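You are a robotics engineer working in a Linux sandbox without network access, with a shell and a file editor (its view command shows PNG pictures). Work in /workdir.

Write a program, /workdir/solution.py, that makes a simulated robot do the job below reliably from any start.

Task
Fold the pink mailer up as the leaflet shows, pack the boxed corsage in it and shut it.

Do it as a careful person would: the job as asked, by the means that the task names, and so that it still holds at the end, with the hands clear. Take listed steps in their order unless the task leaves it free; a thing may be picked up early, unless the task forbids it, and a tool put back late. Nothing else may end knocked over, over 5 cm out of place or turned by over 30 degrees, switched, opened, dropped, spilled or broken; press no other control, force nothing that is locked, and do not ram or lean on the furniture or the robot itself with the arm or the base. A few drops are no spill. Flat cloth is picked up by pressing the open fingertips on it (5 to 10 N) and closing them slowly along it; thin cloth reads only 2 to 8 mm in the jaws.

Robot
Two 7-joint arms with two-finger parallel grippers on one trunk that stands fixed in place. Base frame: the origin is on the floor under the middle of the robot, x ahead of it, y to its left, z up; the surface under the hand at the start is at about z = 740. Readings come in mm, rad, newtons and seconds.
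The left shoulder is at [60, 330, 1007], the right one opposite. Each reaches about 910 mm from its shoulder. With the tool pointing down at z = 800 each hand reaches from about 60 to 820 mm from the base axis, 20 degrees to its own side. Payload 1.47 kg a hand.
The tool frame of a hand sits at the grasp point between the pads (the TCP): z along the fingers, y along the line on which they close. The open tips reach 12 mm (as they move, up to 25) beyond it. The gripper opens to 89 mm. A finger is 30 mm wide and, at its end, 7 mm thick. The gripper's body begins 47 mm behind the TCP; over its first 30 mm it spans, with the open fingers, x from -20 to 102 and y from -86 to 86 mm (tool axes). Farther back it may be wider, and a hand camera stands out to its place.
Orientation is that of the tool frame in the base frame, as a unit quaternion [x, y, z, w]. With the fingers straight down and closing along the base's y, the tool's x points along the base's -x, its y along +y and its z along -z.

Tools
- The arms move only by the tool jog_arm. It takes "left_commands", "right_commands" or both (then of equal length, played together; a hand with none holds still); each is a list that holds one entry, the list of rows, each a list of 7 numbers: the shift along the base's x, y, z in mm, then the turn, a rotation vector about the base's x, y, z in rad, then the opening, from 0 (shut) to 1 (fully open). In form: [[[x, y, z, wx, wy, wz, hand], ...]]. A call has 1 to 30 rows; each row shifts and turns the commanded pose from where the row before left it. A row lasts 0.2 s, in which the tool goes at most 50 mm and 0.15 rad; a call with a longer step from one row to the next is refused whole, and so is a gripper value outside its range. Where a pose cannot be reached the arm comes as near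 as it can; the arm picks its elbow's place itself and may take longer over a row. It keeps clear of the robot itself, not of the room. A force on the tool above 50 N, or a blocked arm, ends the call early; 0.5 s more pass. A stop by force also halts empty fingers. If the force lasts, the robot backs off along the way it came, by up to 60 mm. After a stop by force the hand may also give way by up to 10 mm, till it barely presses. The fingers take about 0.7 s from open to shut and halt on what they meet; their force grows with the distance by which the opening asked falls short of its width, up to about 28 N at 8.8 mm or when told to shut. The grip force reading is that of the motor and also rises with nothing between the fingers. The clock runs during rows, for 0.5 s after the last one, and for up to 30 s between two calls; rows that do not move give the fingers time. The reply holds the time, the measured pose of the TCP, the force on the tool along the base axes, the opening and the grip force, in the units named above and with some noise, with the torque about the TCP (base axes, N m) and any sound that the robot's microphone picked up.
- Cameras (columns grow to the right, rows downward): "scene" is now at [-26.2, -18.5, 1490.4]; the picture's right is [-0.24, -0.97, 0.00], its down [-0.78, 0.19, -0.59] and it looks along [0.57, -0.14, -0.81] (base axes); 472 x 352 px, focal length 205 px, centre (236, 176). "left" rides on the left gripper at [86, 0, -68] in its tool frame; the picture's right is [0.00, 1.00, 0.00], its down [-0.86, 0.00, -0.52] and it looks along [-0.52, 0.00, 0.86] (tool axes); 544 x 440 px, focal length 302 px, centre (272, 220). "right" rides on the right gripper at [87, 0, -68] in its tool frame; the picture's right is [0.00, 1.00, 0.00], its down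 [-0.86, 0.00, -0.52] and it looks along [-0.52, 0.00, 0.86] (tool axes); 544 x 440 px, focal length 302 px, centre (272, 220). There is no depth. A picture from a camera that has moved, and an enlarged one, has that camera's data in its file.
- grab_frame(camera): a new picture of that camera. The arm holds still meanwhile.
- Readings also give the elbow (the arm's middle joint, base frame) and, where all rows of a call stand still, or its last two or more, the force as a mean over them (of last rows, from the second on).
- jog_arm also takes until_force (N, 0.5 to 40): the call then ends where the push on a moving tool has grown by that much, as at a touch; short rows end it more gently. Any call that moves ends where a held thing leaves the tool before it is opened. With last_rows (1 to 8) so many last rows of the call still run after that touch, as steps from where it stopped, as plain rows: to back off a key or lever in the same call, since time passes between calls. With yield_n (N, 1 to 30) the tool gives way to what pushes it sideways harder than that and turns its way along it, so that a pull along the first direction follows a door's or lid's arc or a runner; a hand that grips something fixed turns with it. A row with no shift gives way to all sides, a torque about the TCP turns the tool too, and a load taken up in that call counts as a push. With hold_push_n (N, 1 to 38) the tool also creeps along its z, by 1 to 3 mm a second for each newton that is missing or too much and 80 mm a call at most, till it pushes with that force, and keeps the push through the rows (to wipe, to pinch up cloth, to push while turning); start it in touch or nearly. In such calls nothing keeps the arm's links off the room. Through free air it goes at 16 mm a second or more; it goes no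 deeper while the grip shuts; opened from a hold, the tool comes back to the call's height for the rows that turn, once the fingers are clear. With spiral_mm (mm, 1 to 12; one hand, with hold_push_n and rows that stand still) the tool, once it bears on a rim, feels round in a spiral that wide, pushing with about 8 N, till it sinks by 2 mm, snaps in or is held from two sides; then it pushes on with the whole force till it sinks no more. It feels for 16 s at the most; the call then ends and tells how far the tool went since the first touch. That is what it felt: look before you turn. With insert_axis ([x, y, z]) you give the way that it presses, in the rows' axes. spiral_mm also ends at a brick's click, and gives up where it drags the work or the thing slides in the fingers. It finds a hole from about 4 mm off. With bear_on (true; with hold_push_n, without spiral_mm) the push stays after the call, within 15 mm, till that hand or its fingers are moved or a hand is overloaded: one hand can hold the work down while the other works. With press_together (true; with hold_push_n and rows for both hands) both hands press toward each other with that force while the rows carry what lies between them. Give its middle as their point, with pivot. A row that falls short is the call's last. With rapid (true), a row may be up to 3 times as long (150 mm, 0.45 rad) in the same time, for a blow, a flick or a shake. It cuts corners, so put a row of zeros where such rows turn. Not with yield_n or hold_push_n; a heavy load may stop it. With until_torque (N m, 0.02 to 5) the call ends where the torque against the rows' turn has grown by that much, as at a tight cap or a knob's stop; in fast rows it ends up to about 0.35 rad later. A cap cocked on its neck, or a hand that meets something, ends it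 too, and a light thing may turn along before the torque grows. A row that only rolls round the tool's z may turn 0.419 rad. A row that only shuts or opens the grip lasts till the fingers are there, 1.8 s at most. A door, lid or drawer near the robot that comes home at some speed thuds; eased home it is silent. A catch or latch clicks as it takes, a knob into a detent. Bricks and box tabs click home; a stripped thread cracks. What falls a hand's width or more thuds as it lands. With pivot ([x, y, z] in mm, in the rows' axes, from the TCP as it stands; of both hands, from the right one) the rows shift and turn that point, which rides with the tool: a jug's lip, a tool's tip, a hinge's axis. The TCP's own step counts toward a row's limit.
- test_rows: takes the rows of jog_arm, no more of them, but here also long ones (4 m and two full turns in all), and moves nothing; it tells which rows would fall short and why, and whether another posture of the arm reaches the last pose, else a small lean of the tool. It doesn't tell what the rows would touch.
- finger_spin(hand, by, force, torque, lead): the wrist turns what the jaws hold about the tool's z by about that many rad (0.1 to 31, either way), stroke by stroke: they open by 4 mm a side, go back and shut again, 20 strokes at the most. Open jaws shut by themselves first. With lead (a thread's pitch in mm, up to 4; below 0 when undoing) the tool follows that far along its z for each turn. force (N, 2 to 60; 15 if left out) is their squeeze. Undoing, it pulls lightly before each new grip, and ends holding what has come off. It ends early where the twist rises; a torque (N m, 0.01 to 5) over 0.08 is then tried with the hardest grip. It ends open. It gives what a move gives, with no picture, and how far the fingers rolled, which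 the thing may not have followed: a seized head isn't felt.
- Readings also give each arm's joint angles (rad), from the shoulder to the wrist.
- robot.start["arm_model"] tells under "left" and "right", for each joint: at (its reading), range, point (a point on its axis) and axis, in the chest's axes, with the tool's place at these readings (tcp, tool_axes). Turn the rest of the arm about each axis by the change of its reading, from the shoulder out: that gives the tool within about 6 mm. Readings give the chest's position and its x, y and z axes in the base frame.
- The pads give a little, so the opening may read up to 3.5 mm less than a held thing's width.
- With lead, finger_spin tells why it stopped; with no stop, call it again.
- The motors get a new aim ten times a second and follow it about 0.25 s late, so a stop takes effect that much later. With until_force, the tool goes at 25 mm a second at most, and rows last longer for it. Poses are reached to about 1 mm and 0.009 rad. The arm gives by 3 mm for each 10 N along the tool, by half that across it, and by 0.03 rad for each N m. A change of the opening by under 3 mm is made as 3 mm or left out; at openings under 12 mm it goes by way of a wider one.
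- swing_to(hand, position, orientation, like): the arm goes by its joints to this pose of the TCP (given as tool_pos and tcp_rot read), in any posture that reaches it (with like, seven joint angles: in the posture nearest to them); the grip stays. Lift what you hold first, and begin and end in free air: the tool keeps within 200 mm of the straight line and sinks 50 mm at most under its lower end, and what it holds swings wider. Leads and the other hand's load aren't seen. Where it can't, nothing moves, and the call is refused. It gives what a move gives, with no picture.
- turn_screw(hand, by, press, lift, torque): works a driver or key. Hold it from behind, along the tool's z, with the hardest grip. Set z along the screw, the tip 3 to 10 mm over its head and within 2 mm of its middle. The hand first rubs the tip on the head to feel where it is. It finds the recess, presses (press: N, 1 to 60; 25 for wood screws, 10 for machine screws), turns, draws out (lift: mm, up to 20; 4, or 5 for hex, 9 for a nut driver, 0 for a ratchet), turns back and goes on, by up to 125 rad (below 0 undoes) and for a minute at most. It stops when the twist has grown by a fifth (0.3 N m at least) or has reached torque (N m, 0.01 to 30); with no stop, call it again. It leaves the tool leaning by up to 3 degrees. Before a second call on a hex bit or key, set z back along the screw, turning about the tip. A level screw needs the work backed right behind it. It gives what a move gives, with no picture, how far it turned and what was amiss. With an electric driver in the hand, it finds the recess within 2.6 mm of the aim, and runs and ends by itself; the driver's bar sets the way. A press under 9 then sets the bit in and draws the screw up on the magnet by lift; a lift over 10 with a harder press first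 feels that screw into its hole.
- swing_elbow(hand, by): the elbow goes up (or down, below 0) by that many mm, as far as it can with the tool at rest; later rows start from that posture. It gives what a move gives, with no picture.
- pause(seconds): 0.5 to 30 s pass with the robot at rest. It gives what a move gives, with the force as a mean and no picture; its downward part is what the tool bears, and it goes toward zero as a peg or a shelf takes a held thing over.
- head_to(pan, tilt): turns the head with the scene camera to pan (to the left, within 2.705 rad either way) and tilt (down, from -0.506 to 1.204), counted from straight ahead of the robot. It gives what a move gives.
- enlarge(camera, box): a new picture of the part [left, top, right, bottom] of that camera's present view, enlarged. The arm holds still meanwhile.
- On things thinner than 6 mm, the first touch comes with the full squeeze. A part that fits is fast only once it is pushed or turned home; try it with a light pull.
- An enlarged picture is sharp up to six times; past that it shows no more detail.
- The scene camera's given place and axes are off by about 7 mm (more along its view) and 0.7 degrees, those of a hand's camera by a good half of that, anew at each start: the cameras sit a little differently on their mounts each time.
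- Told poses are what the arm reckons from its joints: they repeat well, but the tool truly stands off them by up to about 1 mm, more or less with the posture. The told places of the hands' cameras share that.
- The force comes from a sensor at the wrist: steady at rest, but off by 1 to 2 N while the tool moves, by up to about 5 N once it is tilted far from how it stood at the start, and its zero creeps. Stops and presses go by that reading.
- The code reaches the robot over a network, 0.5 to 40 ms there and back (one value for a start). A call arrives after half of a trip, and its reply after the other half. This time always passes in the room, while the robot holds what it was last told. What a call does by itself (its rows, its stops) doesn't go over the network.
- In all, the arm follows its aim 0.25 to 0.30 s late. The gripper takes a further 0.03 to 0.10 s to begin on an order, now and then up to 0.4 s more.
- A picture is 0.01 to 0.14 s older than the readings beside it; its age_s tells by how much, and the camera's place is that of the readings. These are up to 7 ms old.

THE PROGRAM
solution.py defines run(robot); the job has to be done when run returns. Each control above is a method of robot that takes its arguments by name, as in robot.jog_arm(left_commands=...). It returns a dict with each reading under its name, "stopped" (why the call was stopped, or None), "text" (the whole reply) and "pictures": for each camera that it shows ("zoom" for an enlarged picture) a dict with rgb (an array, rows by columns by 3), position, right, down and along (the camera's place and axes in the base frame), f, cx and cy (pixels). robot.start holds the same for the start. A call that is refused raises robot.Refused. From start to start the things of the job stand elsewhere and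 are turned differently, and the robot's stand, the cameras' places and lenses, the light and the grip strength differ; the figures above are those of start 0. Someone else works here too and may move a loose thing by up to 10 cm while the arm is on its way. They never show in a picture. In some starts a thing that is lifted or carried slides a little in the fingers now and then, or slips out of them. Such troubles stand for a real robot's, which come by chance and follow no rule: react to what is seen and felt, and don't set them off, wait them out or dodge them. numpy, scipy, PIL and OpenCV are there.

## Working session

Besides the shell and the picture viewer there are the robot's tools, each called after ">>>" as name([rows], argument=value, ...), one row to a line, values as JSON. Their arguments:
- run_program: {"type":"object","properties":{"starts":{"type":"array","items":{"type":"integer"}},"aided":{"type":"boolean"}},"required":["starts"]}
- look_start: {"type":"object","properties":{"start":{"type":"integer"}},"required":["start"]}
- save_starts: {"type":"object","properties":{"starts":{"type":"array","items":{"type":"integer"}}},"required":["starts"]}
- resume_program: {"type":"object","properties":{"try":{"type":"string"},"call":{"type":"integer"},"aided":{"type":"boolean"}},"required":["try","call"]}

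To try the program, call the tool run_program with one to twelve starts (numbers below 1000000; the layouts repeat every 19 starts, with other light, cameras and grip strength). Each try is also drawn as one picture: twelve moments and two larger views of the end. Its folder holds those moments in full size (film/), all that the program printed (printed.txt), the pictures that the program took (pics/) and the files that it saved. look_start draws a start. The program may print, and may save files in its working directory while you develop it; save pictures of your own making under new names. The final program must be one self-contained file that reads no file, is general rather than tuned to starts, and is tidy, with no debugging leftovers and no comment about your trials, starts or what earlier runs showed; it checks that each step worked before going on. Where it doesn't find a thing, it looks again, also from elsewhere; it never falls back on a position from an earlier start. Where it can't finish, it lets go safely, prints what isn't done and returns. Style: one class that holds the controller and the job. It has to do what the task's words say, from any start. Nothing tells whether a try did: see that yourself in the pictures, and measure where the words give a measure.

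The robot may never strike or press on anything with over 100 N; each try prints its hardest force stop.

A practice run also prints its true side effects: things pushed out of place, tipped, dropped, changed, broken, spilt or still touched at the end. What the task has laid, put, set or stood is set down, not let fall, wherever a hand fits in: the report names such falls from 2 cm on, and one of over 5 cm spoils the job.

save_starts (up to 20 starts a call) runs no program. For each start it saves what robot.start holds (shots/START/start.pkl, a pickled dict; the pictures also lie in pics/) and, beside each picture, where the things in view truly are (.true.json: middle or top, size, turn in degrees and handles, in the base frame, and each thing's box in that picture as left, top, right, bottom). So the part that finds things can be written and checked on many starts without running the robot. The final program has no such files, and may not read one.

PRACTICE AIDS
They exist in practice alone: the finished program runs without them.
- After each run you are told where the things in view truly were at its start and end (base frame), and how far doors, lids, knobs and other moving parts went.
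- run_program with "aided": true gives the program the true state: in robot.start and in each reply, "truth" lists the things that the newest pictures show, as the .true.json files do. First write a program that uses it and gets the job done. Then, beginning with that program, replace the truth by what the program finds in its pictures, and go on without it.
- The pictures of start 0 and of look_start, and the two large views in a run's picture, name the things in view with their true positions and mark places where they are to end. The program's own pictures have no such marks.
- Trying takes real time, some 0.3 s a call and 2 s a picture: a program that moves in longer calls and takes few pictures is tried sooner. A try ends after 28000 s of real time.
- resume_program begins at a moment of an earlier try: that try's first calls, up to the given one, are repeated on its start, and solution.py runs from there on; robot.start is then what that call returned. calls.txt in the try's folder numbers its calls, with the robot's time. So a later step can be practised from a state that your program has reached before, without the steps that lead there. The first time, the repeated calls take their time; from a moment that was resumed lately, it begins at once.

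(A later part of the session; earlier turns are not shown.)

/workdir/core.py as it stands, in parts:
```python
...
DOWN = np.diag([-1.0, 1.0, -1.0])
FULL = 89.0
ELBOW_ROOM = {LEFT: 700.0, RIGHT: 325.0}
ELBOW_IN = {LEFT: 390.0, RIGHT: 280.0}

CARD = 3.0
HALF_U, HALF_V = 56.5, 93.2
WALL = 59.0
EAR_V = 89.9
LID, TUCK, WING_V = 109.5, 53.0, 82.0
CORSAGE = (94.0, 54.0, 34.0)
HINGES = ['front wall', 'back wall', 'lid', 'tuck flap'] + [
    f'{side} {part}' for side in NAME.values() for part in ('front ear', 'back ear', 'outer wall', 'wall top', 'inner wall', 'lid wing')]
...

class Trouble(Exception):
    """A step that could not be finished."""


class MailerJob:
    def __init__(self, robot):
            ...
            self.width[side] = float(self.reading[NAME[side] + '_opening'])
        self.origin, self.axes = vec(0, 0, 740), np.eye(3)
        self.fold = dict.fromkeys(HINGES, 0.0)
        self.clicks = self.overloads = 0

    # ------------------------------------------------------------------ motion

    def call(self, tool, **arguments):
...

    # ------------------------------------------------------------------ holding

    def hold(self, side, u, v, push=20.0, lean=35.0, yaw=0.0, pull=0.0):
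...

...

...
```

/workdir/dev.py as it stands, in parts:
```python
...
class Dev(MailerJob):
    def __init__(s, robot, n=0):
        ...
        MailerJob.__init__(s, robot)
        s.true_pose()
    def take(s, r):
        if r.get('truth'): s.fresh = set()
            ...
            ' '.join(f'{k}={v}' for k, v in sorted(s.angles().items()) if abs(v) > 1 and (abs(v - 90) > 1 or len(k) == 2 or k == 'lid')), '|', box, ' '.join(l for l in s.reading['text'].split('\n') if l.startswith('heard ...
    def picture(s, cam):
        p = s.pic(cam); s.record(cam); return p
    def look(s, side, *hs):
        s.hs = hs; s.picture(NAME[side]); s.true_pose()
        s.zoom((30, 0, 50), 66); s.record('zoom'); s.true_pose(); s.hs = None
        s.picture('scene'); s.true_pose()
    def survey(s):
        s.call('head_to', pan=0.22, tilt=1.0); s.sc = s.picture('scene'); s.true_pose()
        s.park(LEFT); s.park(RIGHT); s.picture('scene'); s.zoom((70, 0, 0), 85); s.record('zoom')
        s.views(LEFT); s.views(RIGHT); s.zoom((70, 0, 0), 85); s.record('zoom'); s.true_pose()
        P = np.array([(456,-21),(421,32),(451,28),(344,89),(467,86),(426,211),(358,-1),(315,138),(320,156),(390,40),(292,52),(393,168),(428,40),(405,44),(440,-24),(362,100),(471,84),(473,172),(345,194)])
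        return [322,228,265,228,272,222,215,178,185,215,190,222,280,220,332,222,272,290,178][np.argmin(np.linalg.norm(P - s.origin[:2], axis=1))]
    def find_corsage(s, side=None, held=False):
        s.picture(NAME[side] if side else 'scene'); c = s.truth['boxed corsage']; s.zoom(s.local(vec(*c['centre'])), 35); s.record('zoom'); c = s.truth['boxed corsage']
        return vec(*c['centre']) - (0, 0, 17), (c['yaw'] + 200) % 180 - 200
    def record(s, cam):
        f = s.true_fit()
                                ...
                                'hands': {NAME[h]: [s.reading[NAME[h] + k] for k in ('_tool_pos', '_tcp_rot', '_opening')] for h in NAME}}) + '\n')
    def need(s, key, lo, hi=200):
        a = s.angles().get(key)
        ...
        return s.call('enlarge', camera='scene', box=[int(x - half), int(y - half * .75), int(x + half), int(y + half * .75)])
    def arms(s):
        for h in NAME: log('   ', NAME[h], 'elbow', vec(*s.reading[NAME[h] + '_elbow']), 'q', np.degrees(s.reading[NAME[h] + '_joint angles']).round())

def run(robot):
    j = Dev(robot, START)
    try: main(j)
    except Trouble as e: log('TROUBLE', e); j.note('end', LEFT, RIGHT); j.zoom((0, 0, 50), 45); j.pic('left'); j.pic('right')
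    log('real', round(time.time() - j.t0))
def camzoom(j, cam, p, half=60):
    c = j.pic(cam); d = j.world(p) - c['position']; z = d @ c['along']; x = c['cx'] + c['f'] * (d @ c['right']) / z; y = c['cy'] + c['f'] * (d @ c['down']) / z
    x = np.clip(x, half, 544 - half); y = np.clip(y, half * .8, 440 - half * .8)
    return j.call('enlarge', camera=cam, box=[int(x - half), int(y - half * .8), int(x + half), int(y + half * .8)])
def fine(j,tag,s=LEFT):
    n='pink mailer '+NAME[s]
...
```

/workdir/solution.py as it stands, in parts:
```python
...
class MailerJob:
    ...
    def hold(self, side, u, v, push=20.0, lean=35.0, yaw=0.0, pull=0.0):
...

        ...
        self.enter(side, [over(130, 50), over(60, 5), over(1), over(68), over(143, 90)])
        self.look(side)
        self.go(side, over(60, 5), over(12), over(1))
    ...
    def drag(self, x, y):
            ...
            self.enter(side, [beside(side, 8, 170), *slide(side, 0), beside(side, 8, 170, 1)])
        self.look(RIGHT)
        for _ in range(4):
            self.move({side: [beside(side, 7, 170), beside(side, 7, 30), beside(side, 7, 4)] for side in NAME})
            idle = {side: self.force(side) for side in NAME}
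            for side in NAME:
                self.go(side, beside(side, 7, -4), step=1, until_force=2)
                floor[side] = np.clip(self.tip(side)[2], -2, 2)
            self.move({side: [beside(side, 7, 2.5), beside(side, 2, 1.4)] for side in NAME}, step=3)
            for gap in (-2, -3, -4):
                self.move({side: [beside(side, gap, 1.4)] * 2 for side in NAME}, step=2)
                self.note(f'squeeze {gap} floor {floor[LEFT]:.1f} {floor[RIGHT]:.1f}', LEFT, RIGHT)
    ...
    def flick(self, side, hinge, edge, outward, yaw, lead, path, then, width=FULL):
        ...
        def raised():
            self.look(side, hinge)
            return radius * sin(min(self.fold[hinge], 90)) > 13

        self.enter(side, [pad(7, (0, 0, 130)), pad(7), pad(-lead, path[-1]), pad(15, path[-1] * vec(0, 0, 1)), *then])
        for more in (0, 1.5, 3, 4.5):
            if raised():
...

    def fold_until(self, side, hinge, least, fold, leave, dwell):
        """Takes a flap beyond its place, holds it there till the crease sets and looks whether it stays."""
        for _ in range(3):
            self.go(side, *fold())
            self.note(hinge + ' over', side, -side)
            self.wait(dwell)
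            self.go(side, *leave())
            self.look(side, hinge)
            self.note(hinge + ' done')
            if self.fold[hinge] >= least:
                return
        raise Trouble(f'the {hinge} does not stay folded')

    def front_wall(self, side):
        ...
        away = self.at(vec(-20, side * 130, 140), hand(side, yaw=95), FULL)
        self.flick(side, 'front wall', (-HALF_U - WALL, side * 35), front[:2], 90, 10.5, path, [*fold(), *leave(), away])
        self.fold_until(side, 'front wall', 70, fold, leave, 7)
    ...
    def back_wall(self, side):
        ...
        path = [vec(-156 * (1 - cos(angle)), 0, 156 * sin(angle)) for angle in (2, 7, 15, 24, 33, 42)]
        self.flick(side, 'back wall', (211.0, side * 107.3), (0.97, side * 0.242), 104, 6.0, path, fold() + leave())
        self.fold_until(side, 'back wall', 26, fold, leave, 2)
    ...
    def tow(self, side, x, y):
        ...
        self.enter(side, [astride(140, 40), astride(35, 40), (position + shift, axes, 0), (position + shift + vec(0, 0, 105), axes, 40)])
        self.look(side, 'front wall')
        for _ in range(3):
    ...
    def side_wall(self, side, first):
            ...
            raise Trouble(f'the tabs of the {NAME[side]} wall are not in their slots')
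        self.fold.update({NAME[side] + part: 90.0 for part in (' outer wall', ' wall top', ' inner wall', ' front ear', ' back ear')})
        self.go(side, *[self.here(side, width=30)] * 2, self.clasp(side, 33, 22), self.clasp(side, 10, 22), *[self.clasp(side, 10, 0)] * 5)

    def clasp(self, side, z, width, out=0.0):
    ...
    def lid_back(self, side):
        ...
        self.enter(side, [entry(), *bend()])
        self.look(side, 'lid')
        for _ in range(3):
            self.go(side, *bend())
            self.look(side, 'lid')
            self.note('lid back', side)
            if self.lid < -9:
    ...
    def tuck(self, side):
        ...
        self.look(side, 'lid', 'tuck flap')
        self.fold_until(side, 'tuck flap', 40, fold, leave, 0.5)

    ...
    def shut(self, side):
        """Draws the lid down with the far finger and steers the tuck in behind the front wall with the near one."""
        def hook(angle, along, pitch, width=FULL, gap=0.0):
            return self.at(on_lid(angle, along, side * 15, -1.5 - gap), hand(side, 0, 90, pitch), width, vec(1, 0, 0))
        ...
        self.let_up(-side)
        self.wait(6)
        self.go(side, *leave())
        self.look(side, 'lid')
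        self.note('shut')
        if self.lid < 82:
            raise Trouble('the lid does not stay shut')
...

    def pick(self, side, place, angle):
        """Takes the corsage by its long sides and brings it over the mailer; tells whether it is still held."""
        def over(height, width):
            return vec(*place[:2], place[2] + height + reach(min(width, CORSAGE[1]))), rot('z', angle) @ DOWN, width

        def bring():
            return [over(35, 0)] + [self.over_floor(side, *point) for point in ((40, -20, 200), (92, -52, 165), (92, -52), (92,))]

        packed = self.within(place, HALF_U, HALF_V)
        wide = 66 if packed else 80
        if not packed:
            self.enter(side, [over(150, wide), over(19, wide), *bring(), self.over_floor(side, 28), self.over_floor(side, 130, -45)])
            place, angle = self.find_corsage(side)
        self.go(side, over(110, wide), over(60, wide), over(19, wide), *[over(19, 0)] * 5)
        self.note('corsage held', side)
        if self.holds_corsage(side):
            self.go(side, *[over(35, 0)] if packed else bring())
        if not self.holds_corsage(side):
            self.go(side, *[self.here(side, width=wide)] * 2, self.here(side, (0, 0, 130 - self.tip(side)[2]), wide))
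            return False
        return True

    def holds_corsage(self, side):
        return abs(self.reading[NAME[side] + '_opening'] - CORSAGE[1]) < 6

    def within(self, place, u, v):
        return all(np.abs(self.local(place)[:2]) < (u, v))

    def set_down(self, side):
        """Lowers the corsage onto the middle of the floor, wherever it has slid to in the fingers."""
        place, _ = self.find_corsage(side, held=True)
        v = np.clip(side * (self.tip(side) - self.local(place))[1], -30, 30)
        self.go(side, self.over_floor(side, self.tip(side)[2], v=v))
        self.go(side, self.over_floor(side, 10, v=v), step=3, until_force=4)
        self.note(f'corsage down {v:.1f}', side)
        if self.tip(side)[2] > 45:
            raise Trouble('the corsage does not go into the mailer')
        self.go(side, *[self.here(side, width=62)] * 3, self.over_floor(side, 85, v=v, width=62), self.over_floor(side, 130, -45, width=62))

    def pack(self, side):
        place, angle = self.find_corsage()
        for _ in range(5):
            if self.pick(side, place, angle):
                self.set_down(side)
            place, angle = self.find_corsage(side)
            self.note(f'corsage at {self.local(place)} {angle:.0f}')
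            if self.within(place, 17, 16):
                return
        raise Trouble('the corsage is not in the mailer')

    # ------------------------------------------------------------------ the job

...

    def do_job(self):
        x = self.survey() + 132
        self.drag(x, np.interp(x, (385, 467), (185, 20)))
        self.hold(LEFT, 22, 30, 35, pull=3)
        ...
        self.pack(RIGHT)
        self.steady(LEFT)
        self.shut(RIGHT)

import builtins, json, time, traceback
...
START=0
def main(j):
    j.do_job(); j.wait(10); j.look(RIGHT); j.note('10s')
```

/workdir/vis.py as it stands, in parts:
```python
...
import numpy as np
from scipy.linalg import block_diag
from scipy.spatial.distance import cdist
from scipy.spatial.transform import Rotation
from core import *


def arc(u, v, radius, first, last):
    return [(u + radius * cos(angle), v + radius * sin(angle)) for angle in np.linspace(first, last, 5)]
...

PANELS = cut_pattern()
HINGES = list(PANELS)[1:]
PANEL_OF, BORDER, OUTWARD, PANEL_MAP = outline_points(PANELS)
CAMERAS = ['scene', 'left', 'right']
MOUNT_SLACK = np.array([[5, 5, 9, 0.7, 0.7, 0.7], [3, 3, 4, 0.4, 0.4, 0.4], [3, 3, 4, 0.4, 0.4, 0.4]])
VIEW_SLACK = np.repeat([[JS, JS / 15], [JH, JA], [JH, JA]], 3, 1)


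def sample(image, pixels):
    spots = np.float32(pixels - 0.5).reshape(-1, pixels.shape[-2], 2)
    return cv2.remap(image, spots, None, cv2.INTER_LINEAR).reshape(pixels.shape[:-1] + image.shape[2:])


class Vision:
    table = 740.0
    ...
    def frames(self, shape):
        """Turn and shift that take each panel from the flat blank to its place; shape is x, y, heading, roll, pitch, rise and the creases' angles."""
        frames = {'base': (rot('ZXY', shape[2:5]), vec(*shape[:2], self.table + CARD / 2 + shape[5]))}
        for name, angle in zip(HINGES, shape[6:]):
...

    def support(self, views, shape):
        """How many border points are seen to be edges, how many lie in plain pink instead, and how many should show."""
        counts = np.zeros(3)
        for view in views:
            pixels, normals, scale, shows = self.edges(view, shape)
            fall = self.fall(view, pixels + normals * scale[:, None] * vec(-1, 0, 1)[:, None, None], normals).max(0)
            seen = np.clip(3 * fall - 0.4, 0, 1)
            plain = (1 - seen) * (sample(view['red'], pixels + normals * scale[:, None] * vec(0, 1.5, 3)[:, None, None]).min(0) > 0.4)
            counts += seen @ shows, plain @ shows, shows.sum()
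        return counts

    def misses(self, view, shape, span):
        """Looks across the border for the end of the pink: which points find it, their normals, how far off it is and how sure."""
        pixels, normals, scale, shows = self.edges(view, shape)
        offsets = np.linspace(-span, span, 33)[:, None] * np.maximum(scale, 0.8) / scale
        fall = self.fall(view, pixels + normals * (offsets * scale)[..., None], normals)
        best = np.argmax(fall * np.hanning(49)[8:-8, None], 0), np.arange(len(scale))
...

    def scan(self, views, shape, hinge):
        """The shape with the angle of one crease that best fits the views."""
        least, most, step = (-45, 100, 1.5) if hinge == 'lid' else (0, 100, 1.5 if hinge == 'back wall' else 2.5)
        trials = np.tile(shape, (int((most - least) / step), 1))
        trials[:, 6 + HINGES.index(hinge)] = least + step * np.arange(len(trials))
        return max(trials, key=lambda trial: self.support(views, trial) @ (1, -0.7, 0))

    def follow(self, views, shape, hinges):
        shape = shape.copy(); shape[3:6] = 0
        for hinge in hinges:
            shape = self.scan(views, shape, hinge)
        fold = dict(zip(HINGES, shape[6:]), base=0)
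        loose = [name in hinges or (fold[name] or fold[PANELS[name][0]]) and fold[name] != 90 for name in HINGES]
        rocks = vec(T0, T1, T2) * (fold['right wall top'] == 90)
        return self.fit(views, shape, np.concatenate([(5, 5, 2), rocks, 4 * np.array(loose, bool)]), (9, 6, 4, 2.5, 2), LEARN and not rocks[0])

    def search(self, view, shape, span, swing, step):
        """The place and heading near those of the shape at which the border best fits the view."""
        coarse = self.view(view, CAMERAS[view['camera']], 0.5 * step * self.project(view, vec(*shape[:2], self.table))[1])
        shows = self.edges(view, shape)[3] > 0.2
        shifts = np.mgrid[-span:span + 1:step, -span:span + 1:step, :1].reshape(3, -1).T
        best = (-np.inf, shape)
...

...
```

```bash
cd /workdir
python3 - <<'E'
core=open('core.py').read(); vis=open('vis.py').read()
head=core[:core.index('class Trouble')]
body=core[core.index('class MailerJob'):]
head=head.replace("from scipy.spatial.transform import Rotation\n","from scipy.linalg import block_diag\nfrom scipy.spatial.distance import cdist\nfrom scipy.spatial.transform import Rotation\n")
head='''"""Folds a card mailer from its flat blank with two arms, packs the boxed corsage in it and shuts it.

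Lengths are in millimetres and angles in degrees. The mailer's frame stands on the table under the middle
of the mailer's base: u runs toward the lid, v to the left and z up.
"""
'''+head
a=head.index("HINGES = ["); b=head.index("def vec")
head=head[:a].rstrip()+"\n\n\n"+head[b:]
head=head.replace("FULL = 89.0\n","FULL = 89.0\nTABLE = 740.0\n")
head=head.replace("ELBOW_IN = {LEFT: 390.0, RIGHT: 280.0}\n","""ELBOW_IN = {LEFT: 390.0, RIGHT: 280.0}

CAMERAS = ['scene', 'left', 'right']
MOUNT_SLACK = np.repeat([[6, 0.7], [3.5, 0.4], [3.5, 0.4]], 3, 1)
VIEW_SLACK = np.repeat([[0.4, 0.027], [0.8, 0.15], [0.8, 0.15]], 3, 1)
""")
geo=vis[vis.index('def arc('):vis.index('PANELS = cut_pattern()')]
samp=vis[vis.index('def sample('):vis.index('class Vision')]
consts='''PANELS = cut_pattern()
HINGES = list(PANELS)[1:]
PANEL_OF, BORDER, OUTWARD, PANEL_MAP = outline_points(PANELS)

ROSE = np.array([(0, 0, 20)] + [(12 * cos(angle), 12 * sin(angle), 15) for angle in range(0, 360, 60)])
LEAVES = np.array([(end * a, end * b, 6) for a, b in ((33.5, 15.5), (5.5, 17), (-23, 16)) for end in (1, -1)])
BESIDE_ROSE = np.array([(end * a, b, z) for a, b, z in ((29, 0, 14), (39, 17, 4), (39, -17, 4)) for end in (1, -1)])
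PAD_RIM = np.array([(a, side * 24, 4, 0, side, 0) for a in range(-40, 41, 10) for side in (1, -1)]
                   + [(end * 44, b, 4, end, 0, 0) for b in (-20, -13, 13, 20) for end in (1, -1)])


'''
grid='''def grid(span, step):
    """Level shifts on a square grid."""
    return np.mgrid[-span:span + step / 2:step, -span:span + step / 2:step, :1].reshape(3, -1).T


'''
m=lambda a,b: vis[vis.index('    def '+a+'('):vis.index('    def '+b+'(')]
sight='''    # ------------------------------------------------------------------ cameras

    def view(self, picture, camera, blur=0.9):
        """A picture with its pinkness and the slope of that."""
        rgb = np.float32(picture['rgb'])
        red = cv2.GaussianBlur(rgb[..., 0] - rgb[..., 1], (0, 0), blur)
        red /= max(np.percentile(red, 99), 25)
        slope = np.dstack([cv2.Sobel(red, -1, 1, 0), cv2.Sobel(red, -1, 0, 1)]) / 8 * 2.5 * np.hypot(blur, 0.9)
        return dict(picture, rgb=rgb, camera=camera, red=red, slope=slope, nudge=np.zeros(6),
                    axes=np.array([picture['right'], picture['down'], picture['along']], float).T)

    def picture(self, name):
        return self.view(self.call('grab_frame', camera=name)['pictures'][name], CAMERAS.index(name))

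    def zoom(self, point, half):
        """An enlarged picture from the head, so many pixels to either side of a point of the base frame."""
        half, size = vec(half, 0.75 * half), vec(*self.scene['red'].shape[::-1])
        middle = np.clip(self.project(self.scene, point)[0], half, size - half)
        box = np.int32([middle - half, middle + half]).ravel().tolist()
        return self.view(self.call('enlarge', camera='scene', box=box)['pictures']['zoom'], 0)

'''+m('camera','frames')+'''    # ------------------------------------------------------------------ seeing the mailer

    @property
    def shape(self):
        """The mailer as numbers: x, y, heading, roll, pitch, rise and the angles of its creases."""
        return vec(*self.origin[:2], self.heading, 0, 0, 0, *self.fold.values())

    def adopt(self, shape):
        self.origin, self.axes = vec(*shape[:2], TABLE), rot('z', shape[2])
        self.fold = dict(zip(HINGES, shape[6:]))

'''+m('frames','support')+'''    def support(self, views, shape):
        """How many border points are seen to be edges, less those that lie in plain pink; and how many should show."""
        counts = np.zeros(2)
        for view in views:
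            pixels, normals, scale, shows = self.edges(view, shape)
            steps = normals * scale[:, None]
            seen = np.clip(3 * self.fall(view, pixels + steps * vec(-1, 0, 1)[:, None, None], normals).max(0) - 0.4, 0, 1)
            plain = (1 - seen) * (sample(view['red'], pixels + steps * vec(0, 1.5, 3)[:, None, None]).min(0) > 0.4)
            counts += (seen - 0.7 * plain) @ shows, shows.sum()
        return counts

    def agreement(self, views, shape):
        seen, due = self.support(views, shape)
        return seen / max(due, 100)

'''+m('misses','scan')+'''    def scan(self, views, shape, hinge):
        """The shape with the angle of one crease that best fits the views."""
        angles = np.arange(-45 if hinge == 'lid' else 0, 100, 1.5 if hinge in ('lid', 'back wall') else 2.5)
        trials = np.tile(shape, (len(angles), 1))
        trials[:, 6 + HINGES.index(hinge)] = angles
        return max(trials, key=lambda trial: self.support(views, trial)[0])

    def slack(self, shape, hinges):
        """How far each number of the shape may have changed; flat creases and those of finished walls stay as they are."""
        fold = dict(zip(HINGES, shape[6:]), base=0)
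        loose = [name in hinges or (fold[name] or fold[PANELS[name][0]]) and fold[name] != 90 for name in HINGES]
        return np.concatenate([(5, 5, 2), vec(0.7, 0.4, 0.7) * self.walled, 4 * np.array(loose, bool)])

    @property
    def walled(self):
        return any(self.fold[name + ' wall top'] == 90 for name in NAME.values())

    def follow(self, views, shape, hinges):
        for hinge in hinges:
            shape = self.scan(views, shape, hinge)
        return self.fit(views, shape, self.slack(shape, hinges), (9, 6, 4, 2.5, 2))

    def search(self, view, shape, span, swing, step):
        """The place and heading near those of the shape at which the border best fits the view."""
        coarse = self.view(view, view['camera'], 0.5 * step * self.project(view, vec(*shape[:2], TABLE))[1])
        shows, shifts, best = np.flatnonzero(self.edges(view, shape)[3] > 0.2)[::3], grid(span, step), (-np.inf, shape)
        for turn in np.arange(-swing, swing + 0.1, step / 3):
            turned = shape + np.eye(len(shape))[2] * turn
            pixels = self.project(view, self.border(turned)[shows] + shifts[:, None])[0]
            score = np.clip(self.fall(coarse, pixels, self.edges(view, turned)[1][shows]), -0.6, 0.6).sum(1)
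            if score.max() > best[0]:
                turned[:2] += shifts[score.argmax(), :2]
                best = score.max(), turned
        return best[1]

    def look(self, side, *hinges):
        """Finds the mailer anew with the head's and one hand's camera; hinges are the creases that may stand at any angle."""
        for half in (66, 85, 110):
            views = [self.zoom(self.world((30, 0, 50)), half), self.picture(NAME[side])]
            shape = self.follow(views, self.shape, hinges)
            if self.agreement(views, shape) < 0.5:
                found = self.search(views[0], self.shape, 2 * half - 6, 36, 9)
                shape = max(shape, self.follow(views, found, hinges), key=lambda shape: self.agreement(views, shape))
                self.note(f'searched {found[:3] - self.shape[:3]}')
            self.seen(views, shape, hinges)
            if self.agreement(views, shape) > 0.25:
                return self.adopt(self.fit(views, shape, self.slack(shape, hinges), (4, 2.5, 2), learn=not self.walled))
            self.go(side, self.here(side, (0, side * 25, 25)))
        raise RuntimeError('the mailer is not to be seen')

    def table_edge(self):
        """The x at which the table's top begins above its dark rim."""
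        view = self.zoom(self.origin - (100, 0, 0), 100)
        x, y = np.meshgrid(np.arange(100, self.origin[0] - 40), self.origin[1] + np.arange(-330, 331, 10))
        light = sample(np.log(view['rgb'][..., 1:].sum(2) + 20), self.project(view, np.dstack([x, y, 0 * x + TABLE]))[0])
        rise = np.tanh(light[:, 6:] - light[:, :-6]).mean(0)
        self.note(f'edge {x[0, rise.argmax() + 3]} {rise.max():.2f}')
        return x[0, rise.argmax() + 3] if rise.max() > 0.15 else self.origin[0] - HALF_U - WALL

    # ------------------------------------------------------------------ seeing the corsage

    def corsage_fits(self, view, places, angles, blur):
        """How well the red rose, the green leaves and the rim of the dark pad fit, at each angle and place."""
        scale = np.median(self.project(view, places)[1])
        red, green, blue = np.log(cv2.split(cv2.GaussianBlur(view['rgb'], (0, 0), max(blur * scale, 0.7)) + 10))
        tints = np.dstack([red - green, 2 * green - red - blue])
        image = np.dstack([tints - np.clip(np.median(tints, (0, 1)), -0.1, 0.1), red])
        rims = [PAD_RIM[:, :3] + out * (1.2 * blur + 0.7) * PAD_RIM[:, 3:] for out in (1, -1)]
        fits = []
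        for angle in angles:
            rose, leaves, beside, outside, inside = [sample(image, self.project(view, places[:, None] + part @ rot('z', angle).T)[0])
                                                     for part in (ROSE, LEAVES, BESIDE_ROSE, *rims)]
            fits.append([np.clip((rose[..., 0] - np.median(beside[..., 0], 1)[:, None]) / 0.35, -1, 1).mean(1),
                         np.tanh(leaves[..., 1] / 0.3).mean(1) - np.tanh(beside[..., 1] / 0.3).mean(1).clip(0),
                         np.tanh((outside - inside)[..., 2] / 0.3).mean(1)])
        return np.array(fits)

    def spot_corsage(self, view, place, span):
        """The middle of the corsage's foot and its angle, if the view shows it within span of a place and at its height."""
        places, angles = place + grid(span, 5), np.arange(-200, -20, 10)
        rgb = sample(cv2.GaussianBlur(view['rgb'], (0, 0), 2), self.project(view, places[:, None] + ROSE[0])[0])[:, 0]
        places = places[rgb[:, 0] > 1.1 * rgb[:, 1]]
        if not len(places):
            return None
        for blur, step, turn in ((3, 1.5, 3), (1.5, 0.5, 1), (1, 0.5, 1)):
            fits = self.corsage_fits(view, places, angles, blur)
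            row, column = np.unravel_index(fits.sum(1).argmax(), (len(angles), len(places)))
            place, angle, fit = places[column], angles[row], fits[row, :, column]
            places, angles = place + grid(4 * step, step), angle + turn * np.arange(-4, 5)
        self.spotted(place, angle, fit)
        return (place, angle) if fit.sum() > 1.25 and fit.min() > 0.12 else None

    def find_corsage(self, side):
        """Looks for the corsage from where the hand is, and then from above other parts of the table."""
        middle = self.origin + (100, side * 150, 0)
        for lookout in (None, (20, 300, 0), (120, 330, 50), (-40, 60, 90), (60, 430, 90), (160, 180, 30)):
            if lookout:
                place = self.origin + (lookout[0], side * lookout[1], 250)
                self.go(side, self.here(side, (0, 0, max(0, 190 - self.tip(side)[2]))))
                self.enter(side, [(place, hand(side, yaw=lookout[2]), FULL)])
            found = self.spot_corsage(self.picture(NAME[side]), middle, 380) or self.spot_corsage(self.zoom(middle, 100), middle, 380)
            if found:
                return found
        raise RuntimeError('the corsage is not to be seen')

'''
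sight=sight.replace("self.table","TABLE").replace('''to its place; shape is x, y, heading, roll, pitch, rise and the creases' angles."""''','''to its place."""''')
body=body.replace("    # ------------------------------------------------------------------ holding\n",sight+"    # ------------------------------------------------------------------ holding\n")
body=body.replace("Trouble(","RuntimeError(")
body=body.replace("        self.origin, self.axes = vec(0, 0, 740), np.eye(3)\n","        self.origin, self.axes = vec(420, 80, TABLE), np.eye(3)\n")
body=body.replace("        self.clicks = self.overloads = 0\n","        self.clicks = self.overloads = 0\n        self.scene = None\n        self.mounts, self.knowledge = np.zeros((3, 6)), np.diag(MOUNT_SLACK.ravel() ** -2.0)\n")
open('job.py','w').write(head+grid+samp+geo+consts+body)
E
grep -n "def " job.py | wc -l; sed -n '/def camera/,/def rays/p' job.py
```

```text
153
    def camera(self, view, change=0.0):
        mount = self.mounts[view['camera']] + view['nudge'] + change
        return view['position'] + view['axes'] @ mount[:3], view['axes'] @ Rotation.from_rotvec(mount[3:], degrees=True).as_matrix()

    def project(self, view, points, change=0.0):
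        """Pixels of points of the base frame, and the pixels to a millimetre there."""
        eye, axes = self.camera(view, change)
        seen = (points - eye) @ axes
        scale = view['f'] / np.maximum(seen[..., 2], 20)
        return seen[..., :2] * scale[..., None] + (view['cx'], view['cy']), scale

    def rays(self, view, pixels):
```

```bash
cd /workdir && python3 - <<'E'
s=open('job.py').read()
def rep(a,b,n=1):
    global s
    assert s.count(a)>=1,a
    if n: assert s.count(a)==n,(a,s.count(a))
    s=s.replace(a,b)
# drag: a last look from close by
rep("""        self.look(RIGHT)
        for _ in range(4):
            self.move({side: [beside(side, 7, 170), beside(side, 7, 30), beside(side, 7, 4)] for side in NAME})
""","""        self.look(RIGHT)
        for _ in range(5):
            self.move({side: [beside(side, 7, 170), beside(side, 7, 30)] for side in NAME})
            before = self.origin
            self.look(RIGHT)
            if np.linalg.norm(self.origin - before) > 6:
                self.move({side: [self.here(side, (0, 0, 140))] for side in NAME})
                continue
            self.move({side: [beside(side, 7, 4)] for side in NAME})
""")
rep("for more in (0, 1.5, 3, 4.5):","for more in (0, 1.5, 3, 4.5, -1.5, 1, 3, 6):")
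rep("90, 10.5, path","90, 12.0, path"); rep("104, 6.0, path","104, 7.0, path")
rep("self.look(side, 'front wall')","self.look(side)",2)
rep("""    def fold_until(self, side, hinge, least, fold, leave, dwell):""","""    def fold_until(self, side, hinge, least, fold, leave, dwell, *others):""")
rep("""            self.look(side, hinge)
            self.note(hinge + ' done')""","""            self.look(side, *others, hinge)
            self.note(hinge + ' done')""")
rep("'tuck flap', 40, fold, leave, 0.5)","'tuck flap', 40, fold, leave, 0.5, 'lid')")
rep("""' front ear', ' back ear')})
""","""' front ear', ' back ear')})
        self.fold.update({'front wall': 90.5, 'back wall': 89.0})
""")
# shut
rep('''steers the tuck in behind the front wall with the near one."""''','''steers the tuck in behind the front wall with the near one.
        Tells whether the lid stays shut."""''')
rep("""        self.look(side, 'lid')
        self.note('shut')
        if self.lid < 82:
            raise RuntimeError('the lid does not stay shut')
""","""        self.look(side, 'lid')
        self.note('shut')
        return self.lid > 82
""")
rep("""        self.wait(6)
        self.go(side, *leave())
""","""        self.wait(6)
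        self.go(side, *leave())
        self.wait(3)
        self.fold['tuck flap'] = 88.0
""")
a=s.index("    def pick("); b=s.index("    def holds_corsage(")
s=s[:a]+'''    def pick(self, side, place, angle):
        """Takes the corsage by its long sides and brings it over the mailer; tells whether it is held there."""
        def over(height, width):
            return vec(*place[:2], place[2] + height + reach(min(width, CORSAGE[1]))), rot('z', angle) @ DOWN, width

        def bring():
            return [over(35, 0)] + [self.over_floor(side, *point) for point in ((40, -20, 200), (92, -52, 165), (92, -52), (92,))]

        def stays(shift, turn):
            nonlocal place, angle
            found = self.spot_corsage(self.picture(NAME[side]), place, 40)
            if not found:
                return False
            moved, turned = np.linalg.norm(found[0] - place), (found[1] - angle + 90) % 180 - 90
            place, angle = found[0], angle + turned
            return moved < shift and abs(turned) < turn

        packed = self.within(place, HALF_U, HALF_V)
        wide = 66 if packed else 80
        if packed:
            self.go(side, over(130, wide))
        else:
            self.enter(side, [over(150, wide), over(19, wide), *bring(), self.over_floor(side, 28), self.over_floor(side, 130, -45)])
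        for height, shift, turn in ((55, 30, 25), (19, 8, 8)):
            if not stays(shift, turn) or self.go(side, over(height, wide), **dict(until_force=6) if height < CORSAGE[2] else {}):
                break
        else:
            self.go(side, *[over(19, 0)] * 5)
            self.note('corsage held', side)
            if self.holds_corsage(side):
                self.go(side, *[over(35, 0)] if packed else bring())
            if self.holds_corsage(side):
                return True
        self.go(side, *[self.here(side, width=wide)] * 2, self.here(side, (0, 0, 150 - self.tip(side)[2]), wide))
        return False

'''+s[b:]
rep("""        place, _ = self.find_corsage(side, held=True)
        v =""","""        held = self.world(self.tip(side) - (0, 0, 19))
        place, _ = self.spot_corsage(self.picture(NAME[side]), held, 35) or (held, 0)
        v =""")
a=s.index("    def pack("); b=s.index("    # ------------------------------------------------------------------ the job")
s=s[:a]+'''    def pack(self, side):
        for _ in range(8):
            place, angle = self.find_corsage(side)
            self.note(f'corsage at {self.local(place)} {angle:.0f}')
            if self.within(place, 17, 24):
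                return
            if self.pick(side, place, angle):
                self.set_down(side)
        raise RuntimeError('the corsage is not in the mailer')

'''+s[b:]
rep("""    def do_job(self):
        x = self.survey() + 132
""","""    def survey(self):
        \"\"\"Finds the flat blank, and learns from many views of it how the cameras sit on their mounts.\"\"\"
        slack = np.pad((30, 30, 10), (0, 3 + len(HINGES)))
        for pan in (0.22, 0.22, 0.6, -0.2):
            self.call('head_to', pan=pan, tilt=1.0)
            self.scene = self.picture('scene')
            self.adopt(self.search(self.scene, self.shape * (slack == 0) + np.pad((420, 80), (0, len(slack) - 2)), 330, 75, 15))
            self.park(LEFT)
            self.park(RIGHT)
            view = self.zoom(self.world((70, 0, 0)), 85)
            self.adopt(self.fit([view], self.shape, slack, (15, 10, 6, 3)))
            if self.agreement([view], self.shape) > 0.35:
                views = [*self.views(LEFT), *self.views(RIGHT), self.zoom(self.world((70, 0, 0)), 85)]
                shape = self.fit(views, self.shape, slack, (25, 18, 12, 8, 5, 3, 2))
                self.seen(views, shape, ())
                if self.agreement(views, shape) > 0.6:
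                    return self.adopt(self.fit(views, shape, slack, (8, 5, 3, 2, 2), learn=True))
        raise RuntimeError('the flat blank is not to be seen')

    def let_go(self):
        \"\"\"Puts down what is carried, opens the fingers and raises both hands.\"\"\"
        for side in NAME:
            self.ease(side, 0.5)
            if self.carries:
                self.go(side, self.here(side, (0, 0, 15 - self.tip(side)[2])), step=3, until_force=4)
            width = min(self.reading[NAME[side] + '_opening'] + 14, FULL)
            self.go(side, *[self.here(side, width=width)] * 3, self.here(side, (0, 0, max(0, 190 - self.tip(side)[2])), width))

    def run(self):
        try:
            self.do_job()
        except (RuntimeError, self.robot.Refused) as reason:
            print(f'The mailer is not packed and shut: {reason}.')
            self.holds.clear()
            self.let_go()

    def do_job(self):
        self.survey()
        x = self.table_edge() + 132
""")
rep("""            if self.carries:
                self.go(side, self.here(side, (0, 0, 15 - self.tip(side)[2])), step=3, until_force=4)
""","""            if self.holds_corsage(side) and self.width[side] == 0:
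                self.go(side, self.here(side, (0, 0, 15 - self.tip(side)[2])), step=3, until_force=4)
""")
rep("""        self.steady(LEFT)
        self.shut(RIGHT)
""","""        for _ in range(3):
            self.steady(LEFT)
            if self.shut(RIGHT):
                return
            self.look(RIGHT, 'tuck flap', 'lid')
        raise RuntimeError('the lid does not stay shut')


def run(robot):
    MailerJob(robot).run()
""")
open('job.py','w').write(s)
d=open('dev.py').read()
a=d.index("    def picture(s, cam):"); b=d.index("    def record(s, cam):")
d=d[:a]+'''    def picture(s, cam):
        p = MailerJob.picture(s, cam); s.record(cam); return p
    def zoom(s, *a):
        p = MailerJob.zoom(s, *a); s.record('zoom'); return p
    def seen(s, views, shape, hinges):
        f = s.true_fit(); A = {n[12:]: t['now'] for n, t in s.truth.items() if 'now' in t and n in s.fresh}; F = dict(zip(HINGES, shape[6:]))
        e = shape[:3] - (*f[0][:2], f[1]) if f else vec(0, 0, 0); ag = s.agreement(views, shape)
        bad = ' '.join(f'{k}={F[k]:.0f}({a:.0f})' for k, a in A.items() if abs(F[k] - a) > (6 if k in hinges else 12))
        s.errs.append(e)
        if bad or np.abs(e[:2]).max() > 2.5 or abs(e[2]) > 1 or ag < 0.5: log(f'  SEE {s.n}', hinges, e, f'ag {ag:.2f}', bad)
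        with open('shapes.jsonl', 'a') as o: o.write(json.dumps({'n': s.n, 'shape': shape.tolist(), 'mounts': s.mounts.tolist(), 'hinges': hinges, 'ag': ag, 'knowledge': s.knowledge.tolist(), 'scene': {k: np.asarray(v).tolist() for k, v in s.scene.items() if k in ('position', 'axes', 'f', 'cx', 'cy')}}) + '\\n')
    def spotted(s, place, angle, fit):
        c = s.truth.get('boxed corsage')
        log(f'  SPOT {s.n}', place, angle, np.round(fit, 2).tolist(), c and (place - c['centre'] + (0, 0, 17), (angle - c['yaw'] + 90) % 180 - 90))
'''+d[b:]
a=d.index("    def need(s"); b=d.index("    def arms(s)")
d=d[:a]+d[b:]
d=d.replace("        s.true_pose()\n    def take","        s.errs = []\n    def take").replace("Trouble(","RuntimeError(")
a=d.index("def run(robot):"); b=d.index("def fine(")
d=d[:a]+'''def run(robot):
    j = Dev(robot, START)
    try: main(j)
    except Exception as e:
        log('TROUBLE', repr(e), traceback.format_exc()[-600:]); j.note('end', LEFT, RIGHT); j.zoom(j.world((0, 0, 50)), 45); j.picture('left'); j.picture('right')
    if j.errs: log('errs', np.mean(j.errs, 0), np.std(j.errs, 0))
    log('real', round(time.time() - j.t0))
'''+d[b:]
open('dev2.py','w').write(d)
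open('t6.py','w').write("START=0\ndef main(j):\n    j.do_job(); j.wait(10); j.look(RIGHT); j.note('10s')\n")
E
cat > mk3.sh <<'E'
#!/bin/bash
cat job.py dev2.py "$@" > solution.py; python3 -m py_compile solution.py
E
cat > fin.sh <<'E'
#!/bin/bash
grep -v -E '^\s*self\.(note|fine|seen|spotted)\(' job.py > solution.py; python3 -m py_compile solution.py
E
chmod +x mk3.sh fin.sh; ./mk3.sh t6.py; python3 -m pyflakes job.py 2>&1 | head; cat l2.sh; wc solution.py
```

```text
python3.13: No module named pyflakes
#!/bin/bash
# l2.sh DIR from-call [to-call]
awk -v a=${2:-0} -v b=${3:-9999} '{ if (match($0,/^\[[0-9]+/)) n=substr($0,2,RLENGTH-1)+0; if (n>=a && n<=b) print }' runs/$1/log.txt | grep -v "\] plan [lr]" | sed 's/ [lr][bf]e=\(8[89]\|9[0-4]\)//g; s/\(\[\) */\1/g; s/  */ /g; s/ | d\[0\. 0\.\] -\?0\.0//' | cut -c1-${4:-200}
 1389  9187 76598 solution.py
```

```bash
cd /workdir && ./fin.sh && cp solution.py fin_test.py && ./mk3.sh t6.py && cat > f1.py <<'E'
import pickle,sys,time
from data import *
from fin_test import *
np.set_printoptions(precision=1,suppress=True)
run='081_start24'; R=records(run); G=looks(run)
class Rob:
    class Refused(Exception): pass
    start=pickle.load(open('shots/5/start.pkl','rb'))
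class F(MailerJob):
    def call(s,tool,**kw):
        if tool in('grab_frame','enlarge'):
            cam=kw['camera'] if tool=='grab_frame' else 'zoom'
            r=next(r for r in s.q if r['cam']==cam)
            if sum(x['cam']==cam for x in s.q)>1: s.q.remove(r)
            print('  ',tool,kw,r['file']); return {'pictures':{cam:load(r['file'])}}
    def move(s,*a,**k): return None
    def enter(s,*a): pass
j=F(Rob); j.q=[r for r in R if r['step'][:1]==['survey']]
t=time.time(); j.survey(); print(j.origin,j.heading,R[3]['pose'],time.time()-t); print(j.table_edge())
j.q=list(G[10]); j.look(RIGHT); print(j.origin,j.heading,G[10][0]['pose'])
t=time.time();j.q=list(G[11]); j.look(RIGHT); print(j.origin,j.heading,G[11][0]['pose'],time.time()-t)
j.q=[r for r in R if 'pick' in r['step']]; j.origin=vec(415,138,740); j.axes=np.eye(3)
o=j.find_corsage(RIGHT); print(o,j.q[0]['corsage']); print(j.pick(RIGHT,*o))
j.q=[r for r in R if 'set_down' in r['step']]
try: j.set_down(RIGHT)
except RuntimeError as e: print(e)
j.let_go()
E
python3 f1.py
```

```text
   grab_frame {'camera': 'scene'} runs/081_start24/pics/002_scene.png
   enlarge {'camera': 'scene', 'box': [127, 98, 297, 225]} runs/081_start24/pics/007_zoom.png
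   grab_frame {'camera': 'left'} runs/081_start24/pics/010_left.png
   grab_frame {'camera': 'left'} runs/081_start24/pics/013_left.png
   grab_frame {'camera': 'left'} runs/081_start24/pics/015_left.png
   grab_frame {'camera': 'right'} runs/081_start24/pics/020_right.png
   grab_frame {'camera': 'right'} runs/081_start24/pics/023_right.png
   grab_frame {'camera': 'right'} runs/081_start24/pics/025_right.png
   enlarge {'camera': 'scene', 'box': [126, 98, 296, 226]} runs/081_start24/pics/027_zoom.png
[425.9 210.5 740. ] 19.116944715557686 [426.6, 211.2, 19.104878446025097] 1.5682871341705322
   enlarge {'camera': 'scene', 'box': [106, 120, 306, 270]} runs/081_start24/pics/027_zoom.png
232.0
   enlarge {'camera': 'scene', 'box': [144, 113, 276, 212]} runs/081_start24/pics/032_zoom.png
   grab_frame {'camera': 'right'} runs/081_start24/pics/031_right.png
[425.8 211.  740. ] 19.153587261678574 [426.6587115382127, 211.1104259700507, 19.175659057601212]
   enlarge {'camera': 'scene', 'box': [144, 113, 276, 212]} runs/081_start24/pics/044_zoom.png
   grab_frame {'camera': 'right'} runs/081_start24/pics/043_right.png
[353.9 184.8 740. ] 0.08218561867193158 [354.62515771274457, 184.9332515156721, 0.2707554460004077] 0.5982739925384521
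   grab_frame {'camera': 'right'} runs/081_start24/pics/351_right.png
(array([ 498.5, -137.5,  740. ]), np.int64(-194)) {'name': 'boxed corsage', 'centre': [498.0, -137.0, 757.0], 'size': [94.0, 54.0, 34.0], 'yaw': -13.0, 'tilt': 0, 'foot_top_z': [740.0, 774.0]}
   grab_frame {'camera': 'right'} runs/081_start24/pics/351_right.png
   grab_frame {'camera': 'right'} runs/081_start24/pics/351_right.png
False
   grab_frame {'camera': 'right'} runs/081_start24/pics/355_right.png
the corsage does not go into the mailer
```

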